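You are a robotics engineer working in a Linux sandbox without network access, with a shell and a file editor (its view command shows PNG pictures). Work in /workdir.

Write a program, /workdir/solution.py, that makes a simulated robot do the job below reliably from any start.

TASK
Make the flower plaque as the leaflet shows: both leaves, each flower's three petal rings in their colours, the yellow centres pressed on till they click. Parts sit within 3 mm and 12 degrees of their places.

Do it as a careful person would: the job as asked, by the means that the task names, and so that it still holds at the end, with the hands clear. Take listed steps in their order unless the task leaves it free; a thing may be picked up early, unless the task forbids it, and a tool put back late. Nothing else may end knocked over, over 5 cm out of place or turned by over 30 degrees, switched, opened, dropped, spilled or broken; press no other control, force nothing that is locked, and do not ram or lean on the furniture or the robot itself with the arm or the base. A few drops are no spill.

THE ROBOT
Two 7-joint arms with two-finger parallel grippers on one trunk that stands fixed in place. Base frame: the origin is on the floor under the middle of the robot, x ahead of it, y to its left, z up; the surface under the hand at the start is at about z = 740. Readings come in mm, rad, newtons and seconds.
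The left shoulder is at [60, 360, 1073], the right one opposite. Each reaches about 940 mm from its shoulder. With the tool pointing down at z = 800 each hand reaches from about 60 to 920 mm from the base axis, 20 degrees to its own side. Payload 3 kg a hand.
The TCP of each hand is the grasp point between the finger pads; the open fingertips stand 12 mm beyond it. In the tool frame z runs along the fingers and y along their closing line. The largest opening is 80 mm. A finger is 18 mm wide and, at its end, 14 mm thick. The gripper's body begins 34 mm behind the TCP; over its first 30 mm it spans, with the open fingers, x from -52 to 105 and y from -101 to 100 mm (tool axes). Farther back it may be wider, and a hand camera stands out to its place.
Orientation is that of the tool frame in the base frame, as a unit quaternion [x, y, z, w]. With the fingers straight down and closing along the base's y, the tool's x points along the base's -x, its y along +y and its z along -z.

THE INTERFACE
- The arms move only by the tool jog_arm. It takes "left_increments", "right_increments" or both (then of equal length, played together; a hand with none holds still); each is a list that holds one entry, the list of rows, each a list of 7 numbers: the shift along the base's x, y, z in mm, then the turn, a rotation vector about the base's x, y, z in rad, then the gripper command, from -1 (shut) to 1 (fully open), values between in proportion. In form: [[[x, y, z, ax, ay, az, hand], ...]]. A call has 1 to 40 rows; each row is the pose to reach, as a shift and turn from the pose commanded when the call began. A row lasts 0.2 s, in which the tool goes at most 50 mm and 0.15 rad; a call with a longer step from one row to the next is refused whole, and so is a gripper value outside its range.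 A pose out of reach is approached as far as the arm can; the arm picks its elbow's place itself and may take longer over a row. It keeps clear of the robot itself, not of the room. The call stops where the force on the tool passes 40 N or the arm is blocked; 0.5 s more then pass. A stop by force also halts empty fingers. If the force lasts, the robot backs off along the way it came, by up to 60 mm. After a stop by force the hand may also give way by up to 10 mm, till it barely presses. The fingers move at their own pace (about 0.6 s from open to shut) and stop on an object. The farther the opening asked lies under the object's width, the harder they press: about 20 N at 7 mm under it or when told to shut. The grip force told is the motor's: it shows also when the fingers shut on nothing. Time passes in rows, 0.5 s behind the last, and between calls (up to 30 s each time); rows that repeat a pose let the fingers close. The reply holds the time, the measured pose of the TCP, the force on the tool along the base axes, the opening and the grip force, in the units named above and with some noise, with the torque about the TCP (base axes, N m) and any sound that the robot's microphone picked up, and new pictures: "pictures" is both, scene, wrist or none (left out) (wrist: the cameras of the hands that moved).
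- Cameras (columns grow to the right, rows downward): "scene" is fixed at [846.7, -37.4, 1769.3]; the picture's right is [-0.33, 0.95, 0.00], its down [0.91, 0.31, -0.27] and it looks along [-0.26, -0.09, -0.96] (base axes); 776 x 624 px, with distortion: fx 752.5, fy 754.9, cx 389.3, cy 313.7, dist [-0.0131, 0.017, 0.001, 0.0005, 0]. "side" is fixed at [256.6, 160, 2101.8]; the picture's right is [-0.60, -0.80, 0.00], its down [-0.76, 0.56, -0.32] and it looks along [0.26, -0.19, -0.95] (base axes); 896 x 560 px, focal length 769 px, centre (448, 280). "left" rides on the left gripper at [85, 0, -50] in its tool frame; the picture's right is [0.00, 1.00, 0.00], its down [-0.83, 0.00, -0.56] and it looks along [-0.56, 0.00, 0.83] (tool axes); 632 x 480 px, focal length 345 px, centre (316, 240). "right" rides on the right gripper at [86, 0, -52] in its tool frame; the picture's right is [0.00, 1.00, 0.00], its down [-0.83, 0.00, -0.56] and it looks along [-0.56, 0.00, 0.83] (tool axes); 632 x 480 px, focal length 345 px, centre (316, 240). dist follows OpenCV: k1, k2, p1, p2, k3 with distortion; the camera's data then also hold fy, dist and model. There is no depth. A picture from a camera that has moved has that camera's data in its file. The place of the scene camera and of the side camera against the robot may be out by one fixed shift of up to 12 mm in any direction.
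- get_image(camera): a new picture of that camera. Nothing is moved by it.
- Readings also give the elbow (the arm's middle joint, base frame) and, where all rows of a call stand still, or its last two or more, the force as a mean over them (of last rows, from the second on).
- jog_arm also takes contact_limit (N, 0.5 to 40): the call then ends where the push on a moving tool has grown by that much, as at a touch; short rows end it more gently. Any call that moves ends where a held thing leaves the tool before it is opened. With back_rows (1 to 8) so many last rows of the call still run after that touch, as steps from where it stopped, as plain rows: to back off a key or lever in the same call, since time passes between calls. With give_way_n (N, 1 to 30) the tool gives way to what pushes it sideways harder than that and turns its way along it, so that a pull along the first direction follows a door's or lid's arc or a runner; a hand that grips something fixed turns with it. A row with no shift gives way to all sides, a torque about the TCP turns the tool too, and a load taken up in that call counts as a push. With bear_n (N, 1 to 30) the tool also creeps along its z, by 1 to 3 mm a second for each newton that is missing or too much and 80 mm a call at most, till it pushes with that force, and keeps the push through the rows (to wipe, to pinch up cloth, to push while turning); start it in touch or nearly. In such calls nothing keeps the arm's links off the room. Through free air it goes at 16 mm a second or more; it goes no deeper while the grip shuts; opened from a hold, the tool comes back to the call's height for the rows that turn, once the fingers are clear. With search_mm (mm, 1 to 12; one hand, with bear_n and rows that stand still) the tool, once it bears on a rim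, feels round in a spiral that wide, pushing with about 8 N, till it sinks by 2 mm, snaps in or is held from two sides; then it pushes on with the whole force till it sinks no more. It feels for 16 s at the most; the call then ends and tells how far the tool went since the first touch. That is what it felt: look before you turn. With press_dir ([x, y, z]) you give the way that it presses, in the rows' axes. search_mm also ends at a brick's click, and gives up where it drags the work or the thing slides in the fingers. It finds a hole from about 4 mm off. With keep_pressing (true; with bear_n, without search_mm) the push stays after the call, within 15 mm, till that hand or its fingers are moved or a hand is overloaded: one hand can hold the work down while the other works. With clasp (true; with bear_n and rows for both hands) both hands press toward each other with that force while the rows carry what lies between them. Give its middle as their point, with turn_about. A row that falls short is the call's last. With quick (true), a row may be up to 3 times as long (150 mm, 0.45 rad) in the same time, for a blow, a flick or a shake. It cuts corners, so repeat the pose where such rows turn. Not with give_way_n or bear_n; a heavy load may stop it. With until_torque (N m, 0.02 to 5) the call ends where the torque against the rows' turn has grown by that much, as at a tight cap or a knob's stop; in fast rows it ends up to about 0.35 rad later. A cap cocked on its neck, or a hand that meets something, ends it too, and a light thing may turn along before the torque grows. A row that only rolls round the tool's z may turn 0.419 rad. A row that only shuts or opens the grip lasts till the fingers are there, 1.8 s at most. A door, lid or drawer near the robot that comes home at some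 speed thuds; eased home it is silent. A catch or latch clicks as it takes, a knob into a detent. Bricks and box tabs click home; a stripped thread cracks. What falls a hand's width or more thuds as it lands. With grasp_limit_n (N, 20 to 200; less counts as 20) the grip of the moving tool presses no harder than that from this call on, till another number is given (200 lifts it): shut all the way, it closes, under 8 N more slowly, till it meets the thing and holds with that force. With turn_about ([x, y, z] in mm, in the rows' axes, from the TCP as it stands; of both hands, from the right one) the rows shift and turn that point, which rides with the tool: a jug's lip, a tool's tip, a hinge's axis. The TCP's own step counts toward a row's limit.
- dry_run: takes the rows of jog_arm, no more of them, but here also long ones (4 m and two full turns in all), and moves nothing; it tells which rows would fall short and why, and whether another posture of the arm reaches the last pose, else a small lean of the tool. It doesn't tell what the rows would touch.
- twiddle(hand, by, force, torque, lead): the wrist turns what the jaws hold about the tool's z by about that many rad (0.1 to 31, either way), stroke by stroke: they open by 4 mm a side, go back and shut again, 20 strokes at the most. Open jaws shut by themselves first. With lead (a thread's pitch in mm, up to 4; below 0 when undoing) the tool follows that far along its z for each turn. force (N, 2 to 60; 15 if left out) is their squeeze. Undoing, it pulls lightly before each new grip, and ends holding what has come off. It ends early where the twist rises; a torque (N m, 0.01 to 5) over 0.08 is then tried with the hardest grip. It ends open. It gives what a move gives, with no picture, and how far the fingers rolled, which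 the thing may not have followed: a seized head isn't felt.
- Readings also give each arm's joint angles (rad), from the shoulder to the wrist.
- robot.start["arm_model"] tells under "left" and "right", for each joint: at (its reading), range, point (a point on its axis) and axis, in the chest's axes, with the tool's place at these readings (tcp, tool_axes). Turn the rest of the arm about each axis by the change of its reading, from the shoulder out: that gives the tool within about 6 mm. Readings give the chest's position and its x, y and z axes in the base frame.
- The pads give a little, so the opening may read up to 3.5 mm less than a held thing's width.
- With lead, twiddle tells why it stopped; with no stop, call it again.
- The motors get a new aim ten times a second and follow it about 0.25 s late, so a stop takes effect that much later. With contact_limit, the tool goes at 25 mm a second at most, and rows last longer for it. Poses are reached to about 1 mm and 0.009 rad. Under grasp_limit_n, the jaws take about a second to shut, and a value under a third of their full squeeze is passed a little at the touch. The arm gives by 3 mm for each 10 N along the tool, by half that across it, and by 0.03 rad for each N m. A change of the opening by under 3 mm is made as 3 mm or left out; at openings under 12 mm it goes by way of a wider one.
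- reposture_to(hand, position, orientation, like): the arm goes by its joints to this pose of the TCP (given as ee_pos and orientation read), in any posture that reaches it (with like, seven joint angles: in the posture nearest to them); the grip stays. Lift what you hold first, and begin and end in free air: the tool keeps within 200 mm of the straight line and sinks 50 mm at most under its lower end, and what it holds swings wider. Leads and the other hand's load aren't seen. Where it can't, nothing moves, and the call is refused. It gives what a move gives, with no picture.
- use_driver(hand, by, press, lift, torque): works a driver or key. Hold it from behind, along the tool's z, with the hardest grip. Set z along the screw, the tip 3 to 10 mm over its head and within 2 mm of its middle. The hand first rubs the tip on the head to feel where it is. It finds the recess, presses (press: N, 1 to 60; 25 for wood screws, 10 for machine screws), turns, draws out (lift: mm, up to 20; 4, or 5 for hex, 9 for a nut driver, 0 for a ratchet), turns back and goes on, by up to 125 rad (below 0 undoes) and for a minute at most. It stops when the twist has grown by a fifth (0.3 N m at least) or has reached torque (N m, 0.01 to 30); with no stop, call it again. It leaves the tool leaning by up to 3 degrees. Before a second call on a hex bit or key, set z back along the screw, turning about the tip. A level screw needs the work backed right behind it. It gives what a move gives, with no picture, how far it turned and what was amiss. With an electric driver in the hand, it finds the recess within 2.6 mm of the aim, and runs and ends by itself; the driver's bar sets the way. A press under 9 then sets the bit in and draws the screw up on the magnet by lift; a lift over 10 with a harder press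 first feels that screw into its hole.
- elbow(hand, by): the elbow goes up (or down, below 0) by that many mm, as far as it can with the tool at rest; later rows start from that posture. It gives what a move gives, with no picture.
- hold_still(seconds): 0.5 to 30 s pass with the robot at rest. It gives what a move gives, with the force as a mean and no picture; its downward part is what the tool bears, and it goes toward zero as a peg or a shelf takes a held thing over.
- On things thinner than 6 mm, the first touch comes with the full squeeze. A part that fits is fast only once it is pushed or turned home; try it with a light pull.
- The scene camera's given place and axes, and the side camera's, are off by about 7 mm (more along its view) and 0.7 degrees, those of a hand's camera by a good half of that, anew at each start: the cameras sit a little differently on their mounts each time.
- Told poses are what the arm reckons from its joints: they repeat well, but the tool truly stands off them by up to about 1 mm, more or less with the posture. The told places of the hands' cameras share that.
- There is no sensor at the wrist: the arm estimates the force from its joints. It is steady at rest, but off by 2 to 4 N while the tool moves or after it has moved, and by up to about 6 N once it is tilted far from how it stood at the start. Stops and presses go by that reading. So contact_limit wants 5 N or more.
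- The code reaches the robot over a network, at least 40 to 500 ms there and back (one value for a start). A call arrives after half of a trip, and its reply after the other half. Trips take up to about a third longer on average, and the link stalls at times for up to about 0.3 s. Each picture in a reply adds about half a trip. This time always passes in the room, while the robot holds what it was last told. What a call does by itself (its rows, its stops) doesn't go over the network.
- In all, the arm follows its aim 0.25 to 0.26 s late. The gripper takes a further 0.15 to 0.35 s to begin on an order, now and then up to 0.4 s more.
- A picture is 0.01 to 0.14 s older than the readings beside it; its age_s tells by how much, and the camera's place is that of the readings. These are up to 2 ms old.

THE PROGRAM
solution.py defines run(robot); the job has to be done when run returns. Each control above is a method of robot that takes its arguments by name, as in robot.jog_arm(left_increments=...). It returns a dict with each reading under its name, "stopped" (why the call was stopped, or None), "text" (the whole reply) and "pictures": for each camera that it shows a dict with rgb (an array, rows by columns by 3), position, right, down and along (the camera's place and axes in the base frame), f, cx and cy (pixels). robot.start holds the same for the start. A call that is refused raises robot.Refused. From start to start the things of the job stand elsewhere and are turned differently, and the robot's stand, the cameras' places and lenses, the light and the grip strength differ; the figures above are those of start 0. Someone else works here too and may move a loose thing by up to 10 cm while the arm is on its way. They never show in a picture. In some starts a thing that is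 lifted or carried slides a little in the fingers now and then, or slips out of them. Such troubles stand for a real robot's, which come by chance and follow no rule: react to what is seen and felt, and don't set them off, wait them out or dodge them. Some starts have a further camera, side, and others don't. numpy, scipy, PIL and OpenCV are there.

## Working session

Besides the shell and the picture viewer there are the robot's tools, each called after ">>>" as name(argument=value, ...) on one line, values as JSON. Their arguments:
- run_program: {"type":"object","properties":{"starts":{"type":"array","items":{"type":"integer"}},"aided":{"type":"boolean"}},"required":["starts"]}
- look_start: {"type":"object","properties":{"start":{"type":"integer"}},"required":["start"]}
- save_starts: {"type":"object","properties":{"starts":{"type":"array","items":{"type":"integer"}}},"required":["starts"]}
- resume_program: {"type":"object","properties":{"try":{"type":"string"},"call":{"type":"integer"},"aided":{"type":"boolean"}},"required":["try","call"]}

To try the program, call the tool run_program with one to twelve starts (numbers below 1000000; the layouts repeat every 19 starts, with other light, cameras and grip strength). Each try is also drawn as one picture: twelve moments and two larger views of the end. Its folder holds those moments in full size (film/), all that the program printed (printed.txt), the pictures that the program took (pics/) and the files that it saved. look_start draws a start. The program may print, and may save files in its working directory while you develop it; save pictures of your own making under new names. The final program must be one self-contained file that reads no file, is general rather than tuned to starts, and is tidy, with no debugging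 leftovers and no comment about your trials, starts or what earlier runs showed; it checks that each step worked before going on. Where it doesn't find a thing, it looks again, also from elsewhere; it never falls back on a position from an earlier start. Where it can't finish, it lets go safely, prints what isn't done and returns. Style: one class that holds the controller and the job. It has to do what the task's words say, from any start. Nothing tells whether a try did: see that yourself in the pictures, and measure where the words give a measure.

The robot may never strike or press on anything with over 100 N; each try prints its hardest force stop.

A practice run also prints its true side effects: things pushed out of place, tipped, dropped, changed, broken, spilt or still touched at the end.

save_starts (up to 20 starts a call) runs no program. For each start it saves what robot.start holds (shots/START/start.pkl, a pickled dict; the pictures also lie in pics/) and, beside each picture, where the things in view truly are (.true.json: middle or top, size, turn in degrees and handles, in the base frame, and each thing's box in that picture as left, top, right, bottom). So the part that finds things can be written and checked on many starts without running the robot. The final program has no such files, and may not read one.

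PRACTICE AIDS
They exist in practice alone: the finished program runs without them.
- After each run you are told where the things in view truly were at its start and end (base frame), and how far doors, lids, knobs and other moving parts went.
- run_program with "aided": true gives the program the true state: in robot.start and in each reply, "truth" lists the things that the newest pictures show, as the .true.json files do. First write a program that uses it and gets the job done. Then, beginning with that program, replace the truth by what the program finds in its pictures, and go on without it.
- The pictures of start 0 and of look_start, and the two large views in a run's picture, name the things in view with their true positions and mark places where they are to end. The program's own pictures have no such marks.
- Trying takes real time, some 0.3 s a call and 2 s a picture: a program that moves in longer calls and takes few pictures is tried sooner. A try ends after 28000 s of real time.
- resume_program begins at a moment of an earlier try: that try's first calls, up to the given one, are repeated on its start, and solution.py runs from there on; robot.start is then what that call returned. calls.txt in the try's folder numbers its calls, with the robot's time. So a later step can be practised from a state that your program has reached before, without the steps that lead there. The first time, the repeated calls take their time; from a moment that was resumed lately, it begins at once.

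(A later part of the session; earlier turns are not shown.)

```bash
cd /workdir/dev; cat src/p5.py
```

```text
# ---------------------------------------------------------------------------------------------- the job
class PlaqueMaker:
    """Drives both arms and holds what is known of the work. A setback raises RuntimeError.

    The right hand puts every part in place. A part that it cannot reach, or cannot hold squarely where it
    lies, is first set down level on a free spot of the board.
    """

    def __init__(self, robot):
        self.robot = robot
        self.reply = robot.start
        self.aim = {hand: self.tool(hand) for hand in HANDS}
        self.jaws = {hand: 80.0 for hand in HANDS}
        self.mount = {hand: self.told_mount(hand) for hand in HANDS}
        self.white = {hand: np.ones(3) for hand in HANDS}
        self.working = None
        self.clicks = 0
        self.plaque = None
        self.loose = []
        self.done = []
        self.held = None
        self.failed_grasps = []

    # ---- moving
    def tool(self, hand):
        return frame(self.reply[f'{hand}_ee_pos'], Rotation.from_quat(self.reply[f'{hand}_orientation']).as_matrix())

    def move(self, hand, *stops, pace=45, rest=1, picture=False, **limits):
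        """Goes through the stops in straight lines. Returns why the robot stopped early, or None."""
        stops = [self.aim[hand], *stops]
        poses = [pose for start, end in zip(stops, stops[1:]) for pose in glide(hand, start, end, pace)]
        poses += [stops[-1]] * rest
        grip = float(np.clip(self.jaws[hand] / 40 - 1, -1, 1))
        while poses:
            rows = [difference(pose, self.aim[hand]).tolist() + [grip] for pose in poses[:40]]
            rows = list(takewhile(lambda row: norm(row[3:6]) < 2.9, rows))
            goal, poses = poses[len(rows) - 1], poses[len(rows):]
            pictures = 'wrist' if picture and not poses else 'none'
            self.reply = self.robot.jog_arm(**{f'{hand}_increments': [rows]}, pictures=pictures, **limits)
            self.clicks += any(line.startswith('heard') and ('snap' in line or 'click' in line)
                               for line in self.reply['text'].splitlines())
            miss = difference(self.tool(hand), goal)
            short = norm(miss[:3]) > 3 or norm(miss[3:]) > 0.03
            self.aim[hand] = nudged(goal, miss * (1 if short or self.reply['stopped'] else 0.25))
            if self.reply['stopped']:
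                return self.reply['stopped']
        return None

    def set_jaws(self, hand, opening):
        self.jaws[hand] = opening
        self.move(hand, rest=4)

    def travel(self, hand, goal, picture=False):
        """Goes up, across at a height that clears everything, and down to the goal."""
        if self.working != hand:
            self.park('left' if hand == 'right' else 'right')
            self.working = hand
        ends = self.aim[hand], goal
        heights = None if self.plaque is None else self.scene()
        for floor in range(TRAVEL_HEIGHT, 300, 20):
            if heights is None:
                break
            ends = [shifted(end, UP * max(0, self.plaque[2, 3] + floor - end[2, 3])) for end in ends]
            if self.room(heights, np.array(glide(hand, *ends, 15)), 80).min() > 15:
                break
        stopped = self.move(hand, *ends, goal, rest=2, picture=picture)
        if stopped:
            raise RuntimeError(f'the {hand} arm was stopped on its way: {stopped}')

    def park(self, hand):
        here = self.aim[hand]
        self.move(hand, shifted(here, UP * max(0, 880 - here[2, 3])), frame((420, 500 * SIDE[hand], 1040), tool_axes(0)))

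    def scene(self, without=None):
        """The heights of everything on the table, as far as known, but for one loose part."""
        things = [carry(inverse(self.plaque) @ part.pose, hull(part.kind)) for part in self.loose if part is not without]
        return scene_with(things + [carry(step.place, hull(step.kind)) for step in self.done])

    def room(self, heights, tools, jaws):
        return clearance(heights, inverse(self.plaque) @ tools, jaws)

    def wrist_travel(self, hand, tools):
        return np.abs(wrist_turn(hand, tools) - wrist_turn(hand, self.aim[hand]))

    # ---- looking
    def told_mount(self, hand):
        picture = self.robot.start['pictures'][hand]
        axes = np.c_[picture['right'], picture['down'], picture['along']]
        return inverse(self.tool(hand)) @ frame(picture['position'], Rotation.from_matrix(axes).as_matrix())

    def view(self, hand):
        """What the hand's camera shows now, with the grey of the board made neutral."""
        picture = (self.reply.get('pictures') or {}).get(hand) or self.robot.get_image(camera=hand)['pictures'][hand]
        image, focal, middle = picture['rgb'].astype(np.float32), picture['f'], np.array([picture['cx'], picture['cy']])
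        if picture.get('dist') is not None:
            lens, ideal = (np.array([[focal, 0, middle[0]], [0, fy, middle[1]], [0, 0, 1]]) for fy in (picture['fy'], focal))
            image = cv2.undistort(image, lens, np.array(picture['dist']), None, ideal)
        image = cv2.GaussianBlur(image, (0, 0), 0.7) / self.white[hand].astype(np.float32)
        return Record(image=image, focal=focal, middle=middle, hand=hand, jaws=self.reply[f'{hand}_opening'],
                      tool=self.tool(hand), camera=self.tool(hand) @ self.mount[hand])

    def look_from(self, hand, pose):
        self.travel(hand, pose, picture=True)
        return self.view(hand)

    def viewpoint(self, hand, target, distance, axes, off=28):
        """The tool pose whose camera sees the target from this distance, off degrees from the tool's axis."""
        eye = target - distance * axes @ turn('y', -off) @ UP
        return frame(eye - axes @ self.mount[hand][:3, 3], axes)

    def find_plaque(self):
        for x, y in (470, -170), (470, 60), (470, -400), (330, -170):
            rough = spot_plaque(self.look_from('right', frame((x, y, 1060), tool_axes(0))), 760)
            if rough is not None:
                closer = self.look_from('right', self.viewpoint('right', rough[:3, 3], 250, tool_axes(0)))
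                plaque = fit_plaque(closer, rough, rough=True)
                if plaque is not None:
                    self.plaque = frame(plaque[:3, 3], turn('z', heading(plaque)))
                    return
        raise RuntimeError('the plaque is not in sight')

    def calibrate(self, hand, angles, distance, plaque_known):
        """Finds how the camera sits on the hand, and its tint, from views of the plaque at these angles."""
        views, sightings, tints = [], [], []
        for yaw, pitch in angles:
            axes = tool_axes(azimuth(hand, self.plaque[:3, 3]) + yaw, pitch)
            view = self.look_from(hand, self.viewpoint(hand, self.plaque[:3, 3], distance, axes, 22))
            seen = fit_plaque(view, self.plaque, rough=True)
            if seen is not None:
                views.append(view)
                sightings.append(seen)
                beside = carry(seen, grid(np.arange(-100, 101, 4), [-80, -90, -100], BOARD_TOP))
                tints.append(np.median(sample(view.image, project(view, beside)), (0, 1)))
        if len(views) < (2 if plaque_known else 3):
            raise RuntimeError(f'the {hand} camera does not make out the plaque')
        self.mount[hand], plaque = fit_mount(views, sightings, self.mount[hand], self.plaque, plaque_known)
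        self.white[hand] *= np.median(tints / np.mean(tints, 1, keepdims=True), 0)
        if not plaque_known:
            self.plaque = frame(plaque[:3, 3], turn('z', heading(plaque)))

    def survey_poses(self, wide=False):
        """Hands and poses from which the cameras look down on the whole board, or on the table round it too."""
        rows = [(-135, 0, 10, (300, 100, -100, -300)), (150, 165, 5, (-300, -100, 100, 300))]
        if wide:
            rows = [(v, yaw, 15, range(420, -421, -140)) for v, yaw in ((-260, 0), (-60, 70), (110, 110))]
        poses = []
        for v, yaw, pitch, us in rows:
            for eye in carry(self.plaque, [(u, v, 235) for u in us]):
                hand = 'left' if eye[1] > -20 else 'right'
                axes = tool_axes(-SIDE[hand] * yaw, pitch)
                pose = frame(eye - axes @ self.mount[hand][:3, 3], axes)
                while spare_reach(hand, pose) < 10 and pose[0, 3] > 400:
                    pose = shifted(pose, (-10, 0, 0))
                poses.append((hand, pose))
        return sorted(poses, key=lambda each: each[0] != self.working)

    def notice(self, view, near=None):
        """Enters the loose parts that a view shows, all of them or those near a place, and returns them."""
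        box = ((0, -70), (480, 250)) if near is None else (carry(inverse(self.plaque), near)[:2], (110, 110))
        parts = []
        for part in find_parts(view, self.plaque, *box):
            place = carry(inverse(self.plaque), part.pose[:3, 3])
            if place[1] > EASEL_FOOT and abs(place[0]) < 300 or any(
                    norm(place[:2] - step.place[:2, 3]) < 10 or part.colour and alike(part, step) for step in self.done):
                continue
            parts.append(part)
            rivals = [other for other in self.loose if norm(middle_of(other) - middle_of(part)) < 13]
            if all(trust(part) > trust(other) for other in rivals):
                self.forget(*rivals)
                self.loose.append(part)
        return parts

    def forget(self, *parts):
        self.loose = [part for part in self.loose if all(part is not other for other in parts)]

    def close_view(self, part, earlier):
        """A new close view of a part, from a side that shows it well and differs from the earlier views."""
        target, heights, choices = middle_of(part), self.scene(), []
        facing = UP if part.kind == 'centre' else part.pose[:3, 2]
        for hand in HANDS:
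            tools = np.array([self.viewpoint(hand, target, 150, tool_axes(yaw, pitch))
                              for yaw in range(0, 360, 20) for pitch in (-15, 0, 15, 30)])
            sights = unit((tools @ self.mount[hand])[:, :3, 3] - target)
            costs = np.abs(np.degrees(np.arccos(sights @ facing)) - (40 if earlier and facing is UP else 22)) / 10
            costs += self.wrist_travel(hand, tools) / 100 + 2 * (hand == 'left') + 2 * (hand != self.working)
            for view in earlier:
                apart = np.degrees(np.arccos(np.clip(sights @ unit(view.camera[:3, 3] - target), -1, 1)))
                costs += np.maximum(0, 48 - apart) / 4
            costs[(spare_reach(hand, tools) < 12) | (self.room(heights, tools, 80) < 15)] = np.inf
            choices.append((costs.min(), hand, tools[costs.argmin()]))
        cost, hand, tool = min(choices, key=lambda choice: choice[0])
        if np.isinf(cost):
            raise RuntimeError('no camera can get near it')
        self.jaws[hand] = 80
        return self.look_from(hand, tool)

    def inspect(self, part):
        """Measures a loose part from close by. Returns it, or None where it is no longer there."""
        self.forget(part)
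        views, fits = [], []
        while len(views) < (3 if fits and (part.kind == 'centre' or len(fits) < 2) else 2):
            views.append(self.close_view(part, views))
            there = [other for other in self.notice(views[-1], middle_of(part))
                     if alike(other, part) and norm(middle_of(other) - middle_of(part)) < 20]
            if there:
                part = max(there, key=trust)
                fits.append(part)
                level = self.settled(part)
                if level:
                    fits = [level]
                    break
        else:
            poses = [fit.pose for fit in fits]
            if part.kind == 'centre':
                poses += [pose @ frame((0, 0, HEIGHT['centre']), turn('x', 180)) for pose in poses]
            fits = [fit_part(part.kind, views, pose, stiffness(9, 9, 9, 20, 20, 20)) for pose in poses]
        if not fits:
            return None
        best = max(fits, key=lambda fit: fit.match)
        best.colour = part.colour
        self.forget(*[other for other in self.loose
                      if norm(middle_of(other) - middle_of(best)) < 13 or best.colour and alike(other, best)])
        self.loose.append(best)
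        return best

    def settled(self, part):
        """The part fitted anew as resting level on what is under it, or None where it does not."""
        local = inverse(self.plaque) @ part.pose
        around = height_at(bare_scene(), carry(local, hull('leaf') if part.kind == 'leaf' else circle(12, 0, 8)[0]))
        under = around.max()
        if tilt(local) > 4 or abs(local[2, 3] - under) > 4 or part.kind != 'leaf' and around.min() < under:
            return None
        pixel = project(part.views[-1], middle_of(part))
        middle = on_level(part.views[-1], pixel, self.plaque[2, 3] + under + HEIGHT[part.kind] / 2)
        pose = frame(middle - UP * HEIGHT[part.kind] / 2, turn('z', heading(part.pose)))
        level = fit_part(part.kind, part.views[-1:], pose, resting(0.05, 0.1), reaches=(1.2, 0.8, 0.6, 0.5))
        return level if level.match > max(0.55, part.match - 0.12) else None

    def locate(self, step, last_place):
        """Finds and measures the part for a step; where it is not as last seen, the table is searched anew."""
        searches = self.survey_poses()
        searches.sort(key=lambda each: norm((each[1] @ self.mount[each[0]])[:2, 3] - last_place[:2]))
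        searches += self.survey_poses(wide=True)
        for _ in range(60):
            known = [part for part in self.loose if alike(part, step)]
            if known:
                part = self.inspect(max(known, key=lambda each: trust(each) if each.colour else
                                        -norm(middle_of(each) - last_place)))
                if part:
                    return part
            elif searches:
                hand, pose = searches.pop(0)
                self.jaws[hand] = 80
                self.notice(self.look_from(hand, pose))
        raise LookupError('it is nowhere to be seen')

    # ---- picking up and setting down
    def seated_tools(self, step, in_hand, plaque):
        """The tool poses that have a held part in its place, one for each turn of it that looks the same."""
        turns = np.array([frame(axes=turn('z', yaw)) for yaw in range(0, 360, step.period)])
        if step.kind == 'leaf':
            unrolled = spin(rotvec_between(in_hand[:3, 2], unit(in_hand[:3, 2] * (1, 0, 1))))
            in_hand = frame(in_hand[:3, 3], unrolled @ in_hand[:3, :3])
        return plaque @ step.place @ turns @ inverse(in_hand)

    def plan_grasp(self, part, step):
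        """The best hand, tool pose and opening to take a part with, and whether it can go straight to its place."""
        ways, faults = grips(part.kind, tilt(part.pose) < 30)
        tools = part.pose @ ways
        keep = tools[:, 2, 2] < -np.cos(np.radians(48))
        if part.kind == 'centre' and 30 < tilt(part.pose) < 150:
            keep &= np.abs(tools[:, 2, 1]) < 0.045
        ways, faults, tools = ways[keep], faults[keep], tools[keep]
        if not keep.any():
            raise RuntimeError('it lies so that it cannot be taken')
        square = (tilt(ways) > 170) & (ways[:, 2, 3] > FINGERTIP + HEIGHT[part.kind] - (8.5 if part.kind == 'centre' else 5.5))
        if part.kind == 'leaf':
            square = np.array([spare_reach('right', self.seated_tools(step, inverse(way), self.plaque))[0] > 2 for way in ways])
        heights, choices = self.scene(without=part), []
        for play in 7, 4:
            jaws = round(min(2 * RADIUS[part.kind], WIDTH[part.kind] + 2) + 2 * play)
            room = self.room(heights, tools, jaws)
            for hand in HANDS:
                spare = np.minimum(spare_reach(hand, tools), spare_reach(hand, tools @ STAND_OFF))
                direct = square & (hand == 'right')
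                costs = faults + 2.5 * np.maximum(0, 3 - room) + (7 - play) / 3 + (180 - tilt(tools)) / 40 + 2 * ~direct
                costs += np.maximum(0, 25 - spare) / 20 + self.wrist_travel(hand, tools) / 200 + (hand != self.working)
                for failed in self.failed_grasps:
                    costs += 2 * (np.abs(tools - failed)[:, :3] < (0.2, 0.2, 0.2, 8)).all((1, 2))
                costs[(spare < 3) | (room < 0.7)] = np.inf
                k = costs.argmin()
                choices.append(Record(cost=costs[k], hand=hand, way=ways[k], jaws=jaws, direct=direct[k], room=room[k]))
        best = min(choices, key=lambda choice: choice.cost)
        if np.isinf(best.cost):
            raise RuntimeError('there is no room or reach to take it')
        return best

    def pick(self, part, step):
        """Takes a part up. Returns whether it is held so that it can go straight to its place."""
        grasp = self.plan_grasp(part, step)
        hand, kind = grasp.hand, part.kind
        self.failed_grasps.append(part.pose @ grasp.way)
        self.jaws[hand] = grasp.jaws
        view = self.look_from(hand, part.pose @ grasp.way @ STAND_OFF)
        if norm(difference(view.tool, part.pose @ grasp.way @ STAND_OFF) * (1, 1, 1, 80, 80, 80)) > 5:
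            raise RuntimeError('the arm falls short of it')
        firmness = stiffness(2, 2, 0.05, 0.1, 0.1, 3) if len(part.views) == 1 else stiffness(*[0.15] * 3, *[0.5] * 3)
        now = fit_part(kind, [view], part.pose, firmness, reaches=(1.8, 1.2, 0.8, 0.5))
        if now.match < 0.4 or norm(middle_of(now) - middle_of(part)) > 2.5:
            raise RuntimeError('it is no longer where it was')
        tool = now.pose @ grasp.way
        feel_for_ground = kind == 'leaf' and grasp.room < 1.5
        self.move(hand, tool @ frame((0, 0, -26)), pace=25, rest=0)
        stopped = self.move(hand, shifted(tool, -3 * UP * feel_for_ground), pace=3, contact_limit=6)
        if stopped and norm(self.tool(hand)[:3, 3] - tool[:3, 3]) > 2:
            raise RuntimeError('the fingers met something on the way down')
        self.set_jaws(hand, GRIP_OPENING[kind])
        in_hand = inverse(self.tool(hand)) @ now.pose
        in_hand[1, 3] -= carry(in_hand, (0, 0, HEIGHT[kind] / 2))[1]
        self.forget(part)
        self.held = Record(hand=hand, kind=kind, colour=part.colour, pose=in_hand, home=part.pose)
        self.check_hold()
        self.move(hand, shifted(self.aim[hand], 25 * UP), pace=10, rest=0)
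        self.check_hold()
        self.failed_grasps.pop()
        return grasp.direct

    def holding(self):
        held = self.held
        return held and self.reply[f'{held.hand}_opening'] > max(GRIP_OPENING[held.kind] + 1.5, 0.6 * WIDTH[held.kind])

    def check_hold(self):
        if not self.holding():
            raise RuntimeError('it is not between the fingers')

    def measure_hold(self, view):
        """Finds in the hand's own picture how the part sits in the fingers now."""
        held = self.held
        self.check_hold()
        expected = view.tool @ held.pose
        axes = np.kron(np.eye(2), view.tool[:3, :3])
        firm, slack = (axes @ stiffness(*spreads) @ axes.T for spreads in ((0.5, 0.3, 0.15, 1, 2, 3), (5, 0.3, 5, 3, 15, 10)))
        fit = fit_part(held.kind, [view], expected, firm, reaches=(1.2, 0.8, 0.6, 0.5))
        starts = [nudged(expected, axes @ (x, 0, z, 0, np.radians(pitch), 0))
                  for x, z, pitch in product((-4, 0, 4), (-3, 0, 3, 6), (-14, 0, 14))]
        slid = max((fit_part(held.kind, [view], start, slack, expected) for start in starts), key=lambda each: each.match)
        self.note = fit, slid
        if slid.match > fit.match + 0.1:
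            fit = slid
        if fit.match < 0.3:
            raise RuntimeError('it does not show in the fingers as it should')
        held.pose = inverse(view.tool) @ fit.pose

    def plan_set_down(self):
        """The tool pose that sets the held part down as level as may be, where the right hand can take it."""
        held, heights = self.held, self.scene()
        here = self.aim[held.hand]
        spots = grid(np.arange(-290, 291, 10), np.arange(-110, 131, 10), BOARD_TOP).reshape(-1, 3)
        free = height_at(cv2.distanceTransform(np.uint8(heights == BOARD_TOP), cv2.DIST_L2, 5), spots) - RADIUS[held.kind]
        spots = carry(self.plaque, spots)
        spare = spare_reach('right', np.array([frame(spot, tool_axes(0)) for spot in spots]))
        costs = norm(spots - here[:3, 3]) / 100 + np.maximum(0, 25 - free) / 3 + np.maximum(0, 60 - spare) / 15
        order = [k for k in np.argsort(costs) if free[k] > 4 and spare[k] > 15][:60]
        spots, costs = spots[order], costs[order]
        upright = rotvec_between(held.pose[:3, 2], -UP)
        choices = []
        for share, yaw in product(np.linspace(1, 0, 19), range(0, 360, 20)):
            axes = tool_axes(yaw) @ spin(share * upright)
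            part = axes @ held.pose[:3]
            lowest = carry(frame(part[:, 3], part[:, :3]), hull(held.kind))[:, 2].min()
            tools = np.tile(frame(axes=axes), (len(spots), 1, 1))
            tools[:, :3, 3] = spots - part[:, 3] * (1, 1, 0) + UP * (0.7 - lowest)
            lift = np.maximum(0, 1.2 - self.room(heights, tools, round(WIDTH[held.kind]) + 12))
            tools[:, 2, 3] += lift
            total = costs + lift + tilt(part[:, :3]) / 4 + (180 - tilt(axes)) / 12 + self.wrist_travel(held.hand, tools) / 200
            total[(spare_reach(held.hand, tools) < 12) | (tilt(axes) < 132)] = np.inf
            if len(spots):
                choices.append((total.min(), tools[total.argmin()]))
        cost, tool = min(choices, key=lambda choice: choice[0], default=(np.inf, None))
        if np.isinf(cost):
            raise RuntimeError('there is no free spot to set it down')
        return tool

    def set_down(self):
        """Lays the held part on the board, a leaf back where it lay, and notes it there."""
        held = self.held
        if held.kind == 'leaf':
            tool = shifted(held.home @ inverse(held.pose), 1.5 * UP)
        else:
            tool = self.plan_set_down()
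        self.travel(held.hand, shifted(tool, 25 * UP))
        self.check_hold()
        self.move(held.hand, tool, pace=3, contact_limit=6)
        pose = self.tool(held.hand) @ held.pose
        self.release()
        self.loose.append(Record(kind=held.kind, colour=held.colour, pose=frame(pose[:3, 3]), match=1, views=[]))

    def release(self, picture=False):
        """Opens the fingers a little and draws the hand away."""
        hand = self.held.hand
        self.set_jaws(hand, self.reply[f'{hand}_opening'] + 9)
        self.held = None
        self.move(hand, shifted(self.aim[hand], 12 * UP), pace=6, rest=0)
        self.move(hand, shifted(self.aim[hand], 40 * UP), rest=2, picture=picture)

    # ---- putting a part in its place
    def insert(self, step):
        """Lowers the held part over its post or pins, and returns the tool pose that has it fully seated."""
        heights, jaws = self.scene(), round(WIDTH[step.kind]) + 9
        tools = self.seated_tools(step, self.held.pose, self.plaque)
        costs = np.maximum(0, 1 - self.room(heights, tools, jaws)) + self.wrist_travel('right', tools) / 100
        costs += np.abs(wrist_turn('right', tools)) / 200 + np.maximum(0, 20 - spare_reach('right', tools))
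        k = costs.argmin()
        hover = shifted(tools[k], UP * max(step.peg + 6, 20))
        view = self.look_from('right', hover)
        for x, y in AIMS:
            self.measure_hold(view)
            plaque = fit_plaque(view, self.plaque)
            if plaque is None:
                self.set_down()
                self.find_plaque()
                raise RuntimeError('the plaque was not where it had been')
            seated = self.seated_tools(step, self.held.pose, frame(plaque[:3, 3], turn('z', heading(plaque))))[k]
            gap = max(0 if step.kind == 'centre' else 0.8, 0.6 - self.room(heights, seated, jaws))
            if tilt(seated) < 160 or gap > min(step.peg - 1.5, 6) or spare_reach('right', seated) < 0:
                raise RuntimeError('it sits askew in the fingers')
            seated = seated @ frame((x, y, 0))
            self.move('right', shifted(seated, UP * (step.peg + 3)), pace=12, rest=2)
            for limit in 5, 8:
                stopped = self.move('right', shifted(seated, UP * gap), pace=1.6, contact_limit=limit)
                left = self.tool('right')[2, 3] - seated[2, 3]
                if not stopped or left < gap + 2 or abs(left - step.peg) < 2:
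                    break
            self.check_hold()
            print(f'  left {left:.1f} gap {gap:.1f} {stopped}')
            if left < min(gap + 3.5, step.peg - 1.4):
                return seated
            self.move('right', shifted(self.aim['right'], 4 * UP), shifted(seated, UP * (step.peg + 8)), pace=8, rest=2, picture=True)
            view = self.view('right')
        raise RuntimeError('it does not go on')

    def press_home(self, seated, clicks):
        """Presses a flower centre down till it clicks: first as it is held, then with shut fingers from above."""
        for limit in 11, 16:
            if self.clicks == clicks:
                self.move('right', shifted(seated, -UP * (2 + 0.3 * limit)), pace=0.7, contact_limit=limit)
        self.move('right', shifted(self.aim['right'], UP * max(0, 0.3 * self.reply['right_ft_force'][2])), pace=2)
        if self.clicks > clicks:
            return self.release(picture=True)
        top = carry(seated @ self.held.pose, (0, 0, HEIGHT['centre']))
        touch = frame(top + FINGERTIP * UP, tool_axes(heading(seated[:3, :3] @ FINGERS_DOWN)))
        self.release()
        self.set_jaws('right', 0)
        self.move('right', shifted(touch, 8 * UP))
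        for limit in 18, 26, 34:
            if self.clicks == clicks:
                self.move('right', shifted(touch, -UP * (2 + 0.3 * limit)), pace=0.8, contact_limit=limit)
        self.move('right', shifted(touch, 10 * UP), pace=6, rest=0)
        self.jaws['right'] = 40
        self.move('right', shifted(touch, 45 * UP), rest=2, picture=True)

    def examine(self, step, view):
        """Fits a step's part at its place. Returns the fit, and how far it is off in mm and in degrees."""
        plaque = fit_plaque(view, self.plaque)
        place = (self.plaque if plaque is None else plaque) @ step.place
        yaws = (0, -12, 12, -24, 24) if step.colour else (0,)
        fit = max((fit_part(step.kind, [view], place @ frame((0, 0, z), turn('z', yaw)), stiffness(0.5, 0.5, 3, 4, 4, 15),
                            reaches=(1.8, 1.2, 0.8, 0.5)) for yaw in yaws for z in (0, 3.5)), key=lambda each: each.match)
        fit.colour = step.colour
        off = inverse(place) @ fit.pose
        turned = 0 if step.kind == 'centre' else abs(wrap(heading(off), step.period))
        return fit, norm(off[:3, 3]), max(turned, tilt(off))

    def place(self, step):
        """Puts the held part in its place. Returns None where it sits well, else the part as it lies."""
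        clicks = self.clicks
        seated = self.insert(step)
        if step.kind == 'centre':
            self.press_home(seated, clicks)
            if self.clicks > clicks:
                return None
        else:
            self.release(picture=True)
        fit, distance, angle = self.examine(step, self.view('right'))
        print(f'{step.name}: {distance:.1f} mm and {angle:.1f} degrees off its place, match {fit.match:.2f}')
        if fit.match < 0.45:
            raise RuntimeError('it does not show in its place')
        return None if distance < 2.2 and angle < 7 else fit

    def add(self, step):
        """Does one step of the leaflet, trying anew after each setback."""
        last_place, misplaced = carry(self.plaque, step.place[:3, 3]), None
        self.failed_grasps = []
        for _ in range(15):
            try:
                part, misplaced = misplaced or self.locate(step, last_place), None
                last_place = middle_of(part)
                if self.pick(part, step):
                    misplaced = self.place(step)
                    if misplaced is None:
                        self.done.append(step)
                        return
                else:
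                    self.set_down()
                    last_place = middle_of(self.loose[-1])
            except RuntimeError as setback:
                print(f'{step.name}: {setback}')
                self.free_hand()
        raise RuntimeError('it failed time after time')

    def free_hand(self):
        """After a setback: sets down what is still held, and lifts the hand clear."""
        try:
            if self.holding():
                self.set_down()
        except RuntimeError as setback:
            print(f'while setting it down: {setback}')
        if self.held:
            self.release()
        elif self.working:
            self.move(self.working, self.aim[self.working] @ frame((0, 0, -30)), pace=15)

    def make(self):
        steps = leaflet_steps()
        try:
            self.find_plaque()
            self.calibrate('right', [(-20, 0), (-20, -25), (-80, -12), (70, -12), (160, 18), (160, -5)], 230, False)
            self.calibrate('left', [(0, -12), (0, -28), (50, -20), (-50, -20)], 280, True)
            for hand, pose in self.survey_poses():
                self.notice(self.look_from(hand, pose))
            for step in steps:
                self.add(step)
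            print('The plaque is made.')
        except (RuntimeError, LookupError, self.robot.Refused) as reason:
            print(f'Stopped: {reason}. Not done:', ', '.join(step.name for step in steps[len(self.done):]))
            self.free_hand()
        if self.working:
            self.park(self.working)


def run(robot):
    PlaqueMaker(robot).make()
```

```bash
cd /workdir/dev; cat wrap.py ld.py none.py; ls ../runs
```

```text
# ======================= development wrapper =======================
import pickle, time, traceback, inspect, builtins
np.set_printoptions(precision=2, suppress=True, linewidth=200)
LOG = open('log.txt', 'w')
JOB = []


def print(*a):
    j = JOB[0] if JOB else None
    builtins.print(f"[{j.reply['t']:.0f}s c{len(j.robot.log)} v{j.n}]" if j else '', *a, file=LOG, flush=True)


class Spy:
    def __init__(s, robot):
        s.r = robot; s.start = robot.start; s.Refused = robot.Refused; s.log = []; s.now = robot.start.get('truth')

    def __getattr__(s, name):
        def call(**kw):
            r = getattr(s.r, name)(**kw)
            s.now = r.get('truth') or s.now
            s.log.append((name, {k: v for k, v in kw.items() if 'incr' not in k}, {k: v for k, v in r.items() if k not in ('pictures',)}))
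            extra = [l for l in r['text'].split('\n') if l.startswith('heard') or 'short' in l]
            h = 'left' if 'left_increments' in kw else 'right'
            if r['stopped'] or extra: print('    !', (r['stopped'] or '')[:110], extra, r.get(h + '_ee_pos'), r.get(h + '_ft_force'), r.get(h + '_opening'))
            return r
        return call


def desc(p):
    return f"{p.kind} {p.colour} {middle_of(p)} yaw {heading(p.pose):.1f} tilt {tilt(p.pose):.1f} m {p.match:.2f} nv {len(p.views)}" if p else 'None'


def hdesc(T, ref):
    return f"{difference(T, ref) * [1, 1, 1, 57.3, 57.3, 57.3]}"


class Dev(PlaqueMaker):
    n = 0; tag = ''

    def view(s, hand):
        v = PlaqueMaker.view(s, hand)
        pic = (s.reply.get('pictures') or {}).get(hand)
        who = [f.function for f in inspect.stack()[1:5] if f.function != 'look_from'][0]
        d = dict(vars(v)); d['image'] = None
        d.update(rgb=pic['rgb'] if pic else np.clip(v.image * s.white[hand], 0, 255).astype(np.uint8), white=s.white[hand].copy(), plaque=s.plaque, truth=s.robot.now, who=who, tag=s.tag, t=s.reply['t'], call=len(s.robot.log),
                 held=dict(vars(s.held)) if s.held else None, done=[vars(x) for x in s.done])
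        pickle.dump(d, open(f'v{s.n:03d}_{who}.pkl', 'wb')); v.n = s.n; s.n += 1
        return v

    def calibrate(s, hand, *a):
        PlaqueMaker.calibrate(s, hand, *a)
        print('calib', hand, s.mount[hand][:3, 3], s.white[hand], s.plaque[:3, 3], heading(s.plaque))

    def add(s, step):
        if not s.done:
            for p in s.loose: print('  survey', desc(p))
        s.tag = step.name; print('==', step.name)
        PlaqueMaker.add(s, step)

    def inspect(s, part):
        p = PlaqueMaker.inspect(s, part); print('  inspect', desc(p)); return p

    def plan_grasp(s, part, step):
        g = PlaqueMaker.plan_grasp(s, part, step); T = part.pose @ g.way
        print(f'  grasp {g.hand} cost {g.cost:.1f} direct {g.direct} room {g.room:.1f} jaws {g.jaws} lean {180 - tilt(T):.0f} rel {180 - tilt(g.way):.0f} wrist {wrist_turn(g.hand, T):.0f} spare {spare_reach(g.hand, T):.0f}')
        return g

    def pick(s, part, step):
        r = PlaqueMaker.pick(s, part, step); h = s.held.hand
        print('  picked', s.reply[h + '_opening'], s.reply[h + '_gripper_force']); return r

    def plan_set_down(s):
        T = PlaqueMaker.plan_set_down(s); P = T @ s.held.pose
        print(f'  set down at {P[:3, 3]} tilt {tilt(P):.0f} lean {180 - tilt(T):.0f}'); return T

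    def measure_hold(s, view):
        before = s.held.pose
        try: PlaqueMaker.measure_hold(s, view)
        finally:
            if hasattr(s, 'note'):
                print('  hold', *[f'{hdesc(inverse(view.tool) @ f.pose, before)} m {f.match:.2f}' for f in s.note], s.reply['right_opening'])
                del s.note
        pl = fit_plaque(view, s.plaque)
        print('  plaque', None if pl is None else hdesc(pl, s.plaque))


def run(robot):
    j = Dev(Spy(robot)); JOB.append(j); t0 = time.time()
    try:
        globals().get('custom', Dev.make)(j)
    except Exception:
        print(traceback.format_exc()); builtins.print(traceback.format_exc())
    builtins.print('steps done', len(j.done), 'real', round(time.time() - t0), 'cpu', round(time.process_time()))
    pickle.dump(j.robot.log, open('calls.pkl', 'wb'))
import pickle,glob,numpy as np,cv2
from scipy.spatial.transform import Rotation as Rot
np.set_printoptions(precision=3,suppress=True,linewidth=200)
def load(run,pat='*'):
    return [dict(pickle.load(open(f,'rb')),file=f) for f in sorted(glob.glob(f'/workdir/runs/{run}*/{pat}.pkl'))]
def tile(ims,cols,out,scale=1):
    h=max(i.shape[0] for i in ims); w=max(i.shape[1] for i in ims)
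    M=np.zeros(((len(ims)+cols-1)//cols*h,cols*w,3),np.uint8)
    for k,i in enumerate(ims):
        if i.ndim==2: i=np.dstack([i]*3)
        M[k//cols*h:k//cols*h+i.shape[0],k%cols*w:k%cols*w+i.shape[1]]=np.clip(i,0,255)
    if scale!=1: M=cv2.resize(M,None,fx=scale,fy=scale,interpolation=cv2.INTER_AREA if scale<1 else cv2.INTER_CUBIC)
    cv2.imwrite('/workdir/dev/'+out,M[:,:,::-1])
def proj(p,X):
    d=np.asarray(X,float)-p['position']; z=d@p['along']
    return np.stack([p['cx']+p['f']*(d@p['right'])/z,p['cy']+p['f']*(d@p['down'])/z],-1)
def crop(im,uv,r,s):
    M=np.array([[s,0,-s*(uv[0]-r)],[0,s,-s*(uv[1]-r)]],float)
    return cv2.warpAffine(im,M,(int(2*r*s),int(2*r*s)),flags=cv2.INTER_CUBIC)
import json,os
def shot(s):
    d=pickle.load(open(f'/workdir/shots/{s}/start.pkl','rb')); T={}
    for c in d['pictures']:
        for t in json.load(open(f'/workdir/shots/{s}/pics/000_{c}.true.json'))['things']:
            T[(t['name'],tuple(t['centre']))]=t
    return d,list(T.values())
SHOTS=sorted(int(s) for s in os.listdir('/workdir/shots'))
def views(run,pat='*'):
    import lib
    o=[]
    for d in load(run,'v'+pat):
        v=lib.Record(**d); v.image=cv2.GaussianBlur(v.rgb.astype(np.float32),(0,0),0.7)/v.white.astype(np.float32); v.n=int(os.path.basename(v.file)[1:4]); o.append(v)
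    return o
def draw(v,parts,im=None,s=1):
    import lib
    im=cv2.resize(v.rgb,None,fx=s,fy=s,interpolation=cv2.INTER_CUBIC) if im is None else im
    for p in parts:
        P=lib.carry(p.pose,lib.outline(p.kind,lib.carry(lib.inverse(p.pose),v.camera[:3,3]))[0])
        for u,ok in zip(lib.project(v,P),lib.in_sight(v,P)): cv2.circle(im,tuple(np.round((u+.5)*s-.5).astype(int)),int(s>2),(0,255,255) if ok else (255,0,0),-1)
    return im
def drawcrop(v,p,r=None,size=260):
    import lib
    c=lib.project(v,lib.carry(p.pose,[0,0,5])); r=r or (lib.RADIUS[p.kind]+7)*v.focal/lib.norm(p.pose[:3,3]-v.camera[:3,3]); s=size/2/r
    im=crop(v.rgb,c,r,s)
    P=lib.carry(p.pose,lib.outline(p.kind,lib.carry(lib.inverse(p.pose),v.camera[:3,3]))[0])
    for u,ok in zip(lib.project(v,P),lib.in_sight(v,P)): cv2.circle(im,tuple(np.round((u-c+r)*s).astype(int)),1,(0,255,255) if ok else (255,0,0),-1)
    return im
def tname(p): return {'leaf':'die-cut leaf','centre':'flower centre'}.get(p.kind) or f'{p.kind} {p.colour} petal ring'
def mid(p):
    import lib
    return lib.carry(p.pose,[0,0,{'large':5.5,'medium':5,'small':4,'centre':7.5,'leaf':1}[p.kind]])
def oldviews(run,pat):
    import lib
    from cal0 import pose as cpose
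    return [lib.Record(image=cv2.GaussianBlur(d['pictures']['right']['rgb'].astype('f'),(0,0),.7),rgb=d['pictures']['right']['rgb'],focal=345.3,middle=np.array([316,240.]),camera=cpose(d),jaws=d['readings']['right_opening'],hand='right',truth=d.get('truth'),tool=lib.frame(d['readings']['right_ee_pos'],Rot.from_quat(d['readings']['right_orientation']).as_matrix())) for d in load(run,pat)]

002_start0
004_start0
005_start0
006_start0
007_start16
007_start5
008_start10
```

>>> run_program(starts=[10], aided=true)

```text
start 10: the program ran to its end; ended at 741 s after 277 calls; force stops 0; side effects: none; picture: runs/009_start10/film.png
truly, at the start (base frame, mm): die-cut leaf middle [768.0, -75.0, 757.0], turned -87.0 degrees; die-cut leaf middle [768.0, -185.0, 757.0], turned -94.0 degrees; large pink petal ring middle [545.0, -307.0, 754.0], turned -144.0 degrees; large cream petal ring middle [745.0, 143.0, 754.0], turned 51.0 degrees; large purple petal ring middle [799.0, 58.0, 754.0], turned 164.0 degrees; medium cream petal ring middle [574.0, 102.0, 753.0], turned -72.0 degrees; medium purple petal ring middle [558.0, -43.0, 753.0], turned -96.0 degrees; medium pink petal ring middle [705.0, -344.0, 753.0], turned 92.0 degrees; small purple petal ring middle [804.0, -281.0, 752.0], turned -168.0 degrees; small pink petal ring middle [704.0, 56.0, 752.0], turned 16.0 degrees; small cream petal ring middle [591.0, -402.0, 752.0], turned -38.0 degrees; flower centre middle [568.0, -199.0, 755.0], turned -178.0 degrees; flower centre middle [553.0, 157.0, 755.0], turned -175.0 degrees; flower centre middle [522.0, -419.0, 747.0], turned -72.0 degrees; tag-shaped plaque middle [663.0, -130.0, 765.0], turned -90.0 degrees; flower project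 board middle [675.0, -130.0, 748.0], turned -90.0 degrees
truly, at the end (base frame, mm): die-cut leaf middle [689.0, -74.0, 761.0], turned 76.0 degrees; die-cut leaf middle [627.0, -145.0, 761.0], turned 99.0 degrees; large pink petal ring middle [644.0, -62.0, 766.0], turned -89.0 degrees; large cream petal ring middle [677.0, -134.0, 766.0], turned 41.0 degrees; large purple petal ring middle [647.0, -208.0, 766.0], turned 173.0 degrees; medium cream petal ring middle [643.0, -63.0, 770.0], turned -119.0 degrees; medium purple petal ring middle [677.0, -134.0, 770.0], turned -108.0 degrees; medium pink petal ring middle [647.0, -209.0, 770.0], turned 144.0 degrees; small purple petal ring middle [643.0, -62.0, 774.0], turned -148.0 degrees; small pink petal ring middle [677.0, -134.0, 774.0], turned 42.0 degrees; small cream petal ring middle [647.0, -209.0, 774.0], turned -7.0 degrees; flower centre middle [644.0, -63.0, 783.0], turned -157.0 degrees; flower centre middle [678.0, -134.0, 783.0], turned 158.0 degrees; flower centre middle [647.0, -209.0, 783.0], turned -51.0 degrees
steps done 14 real 886 cpu 38
```

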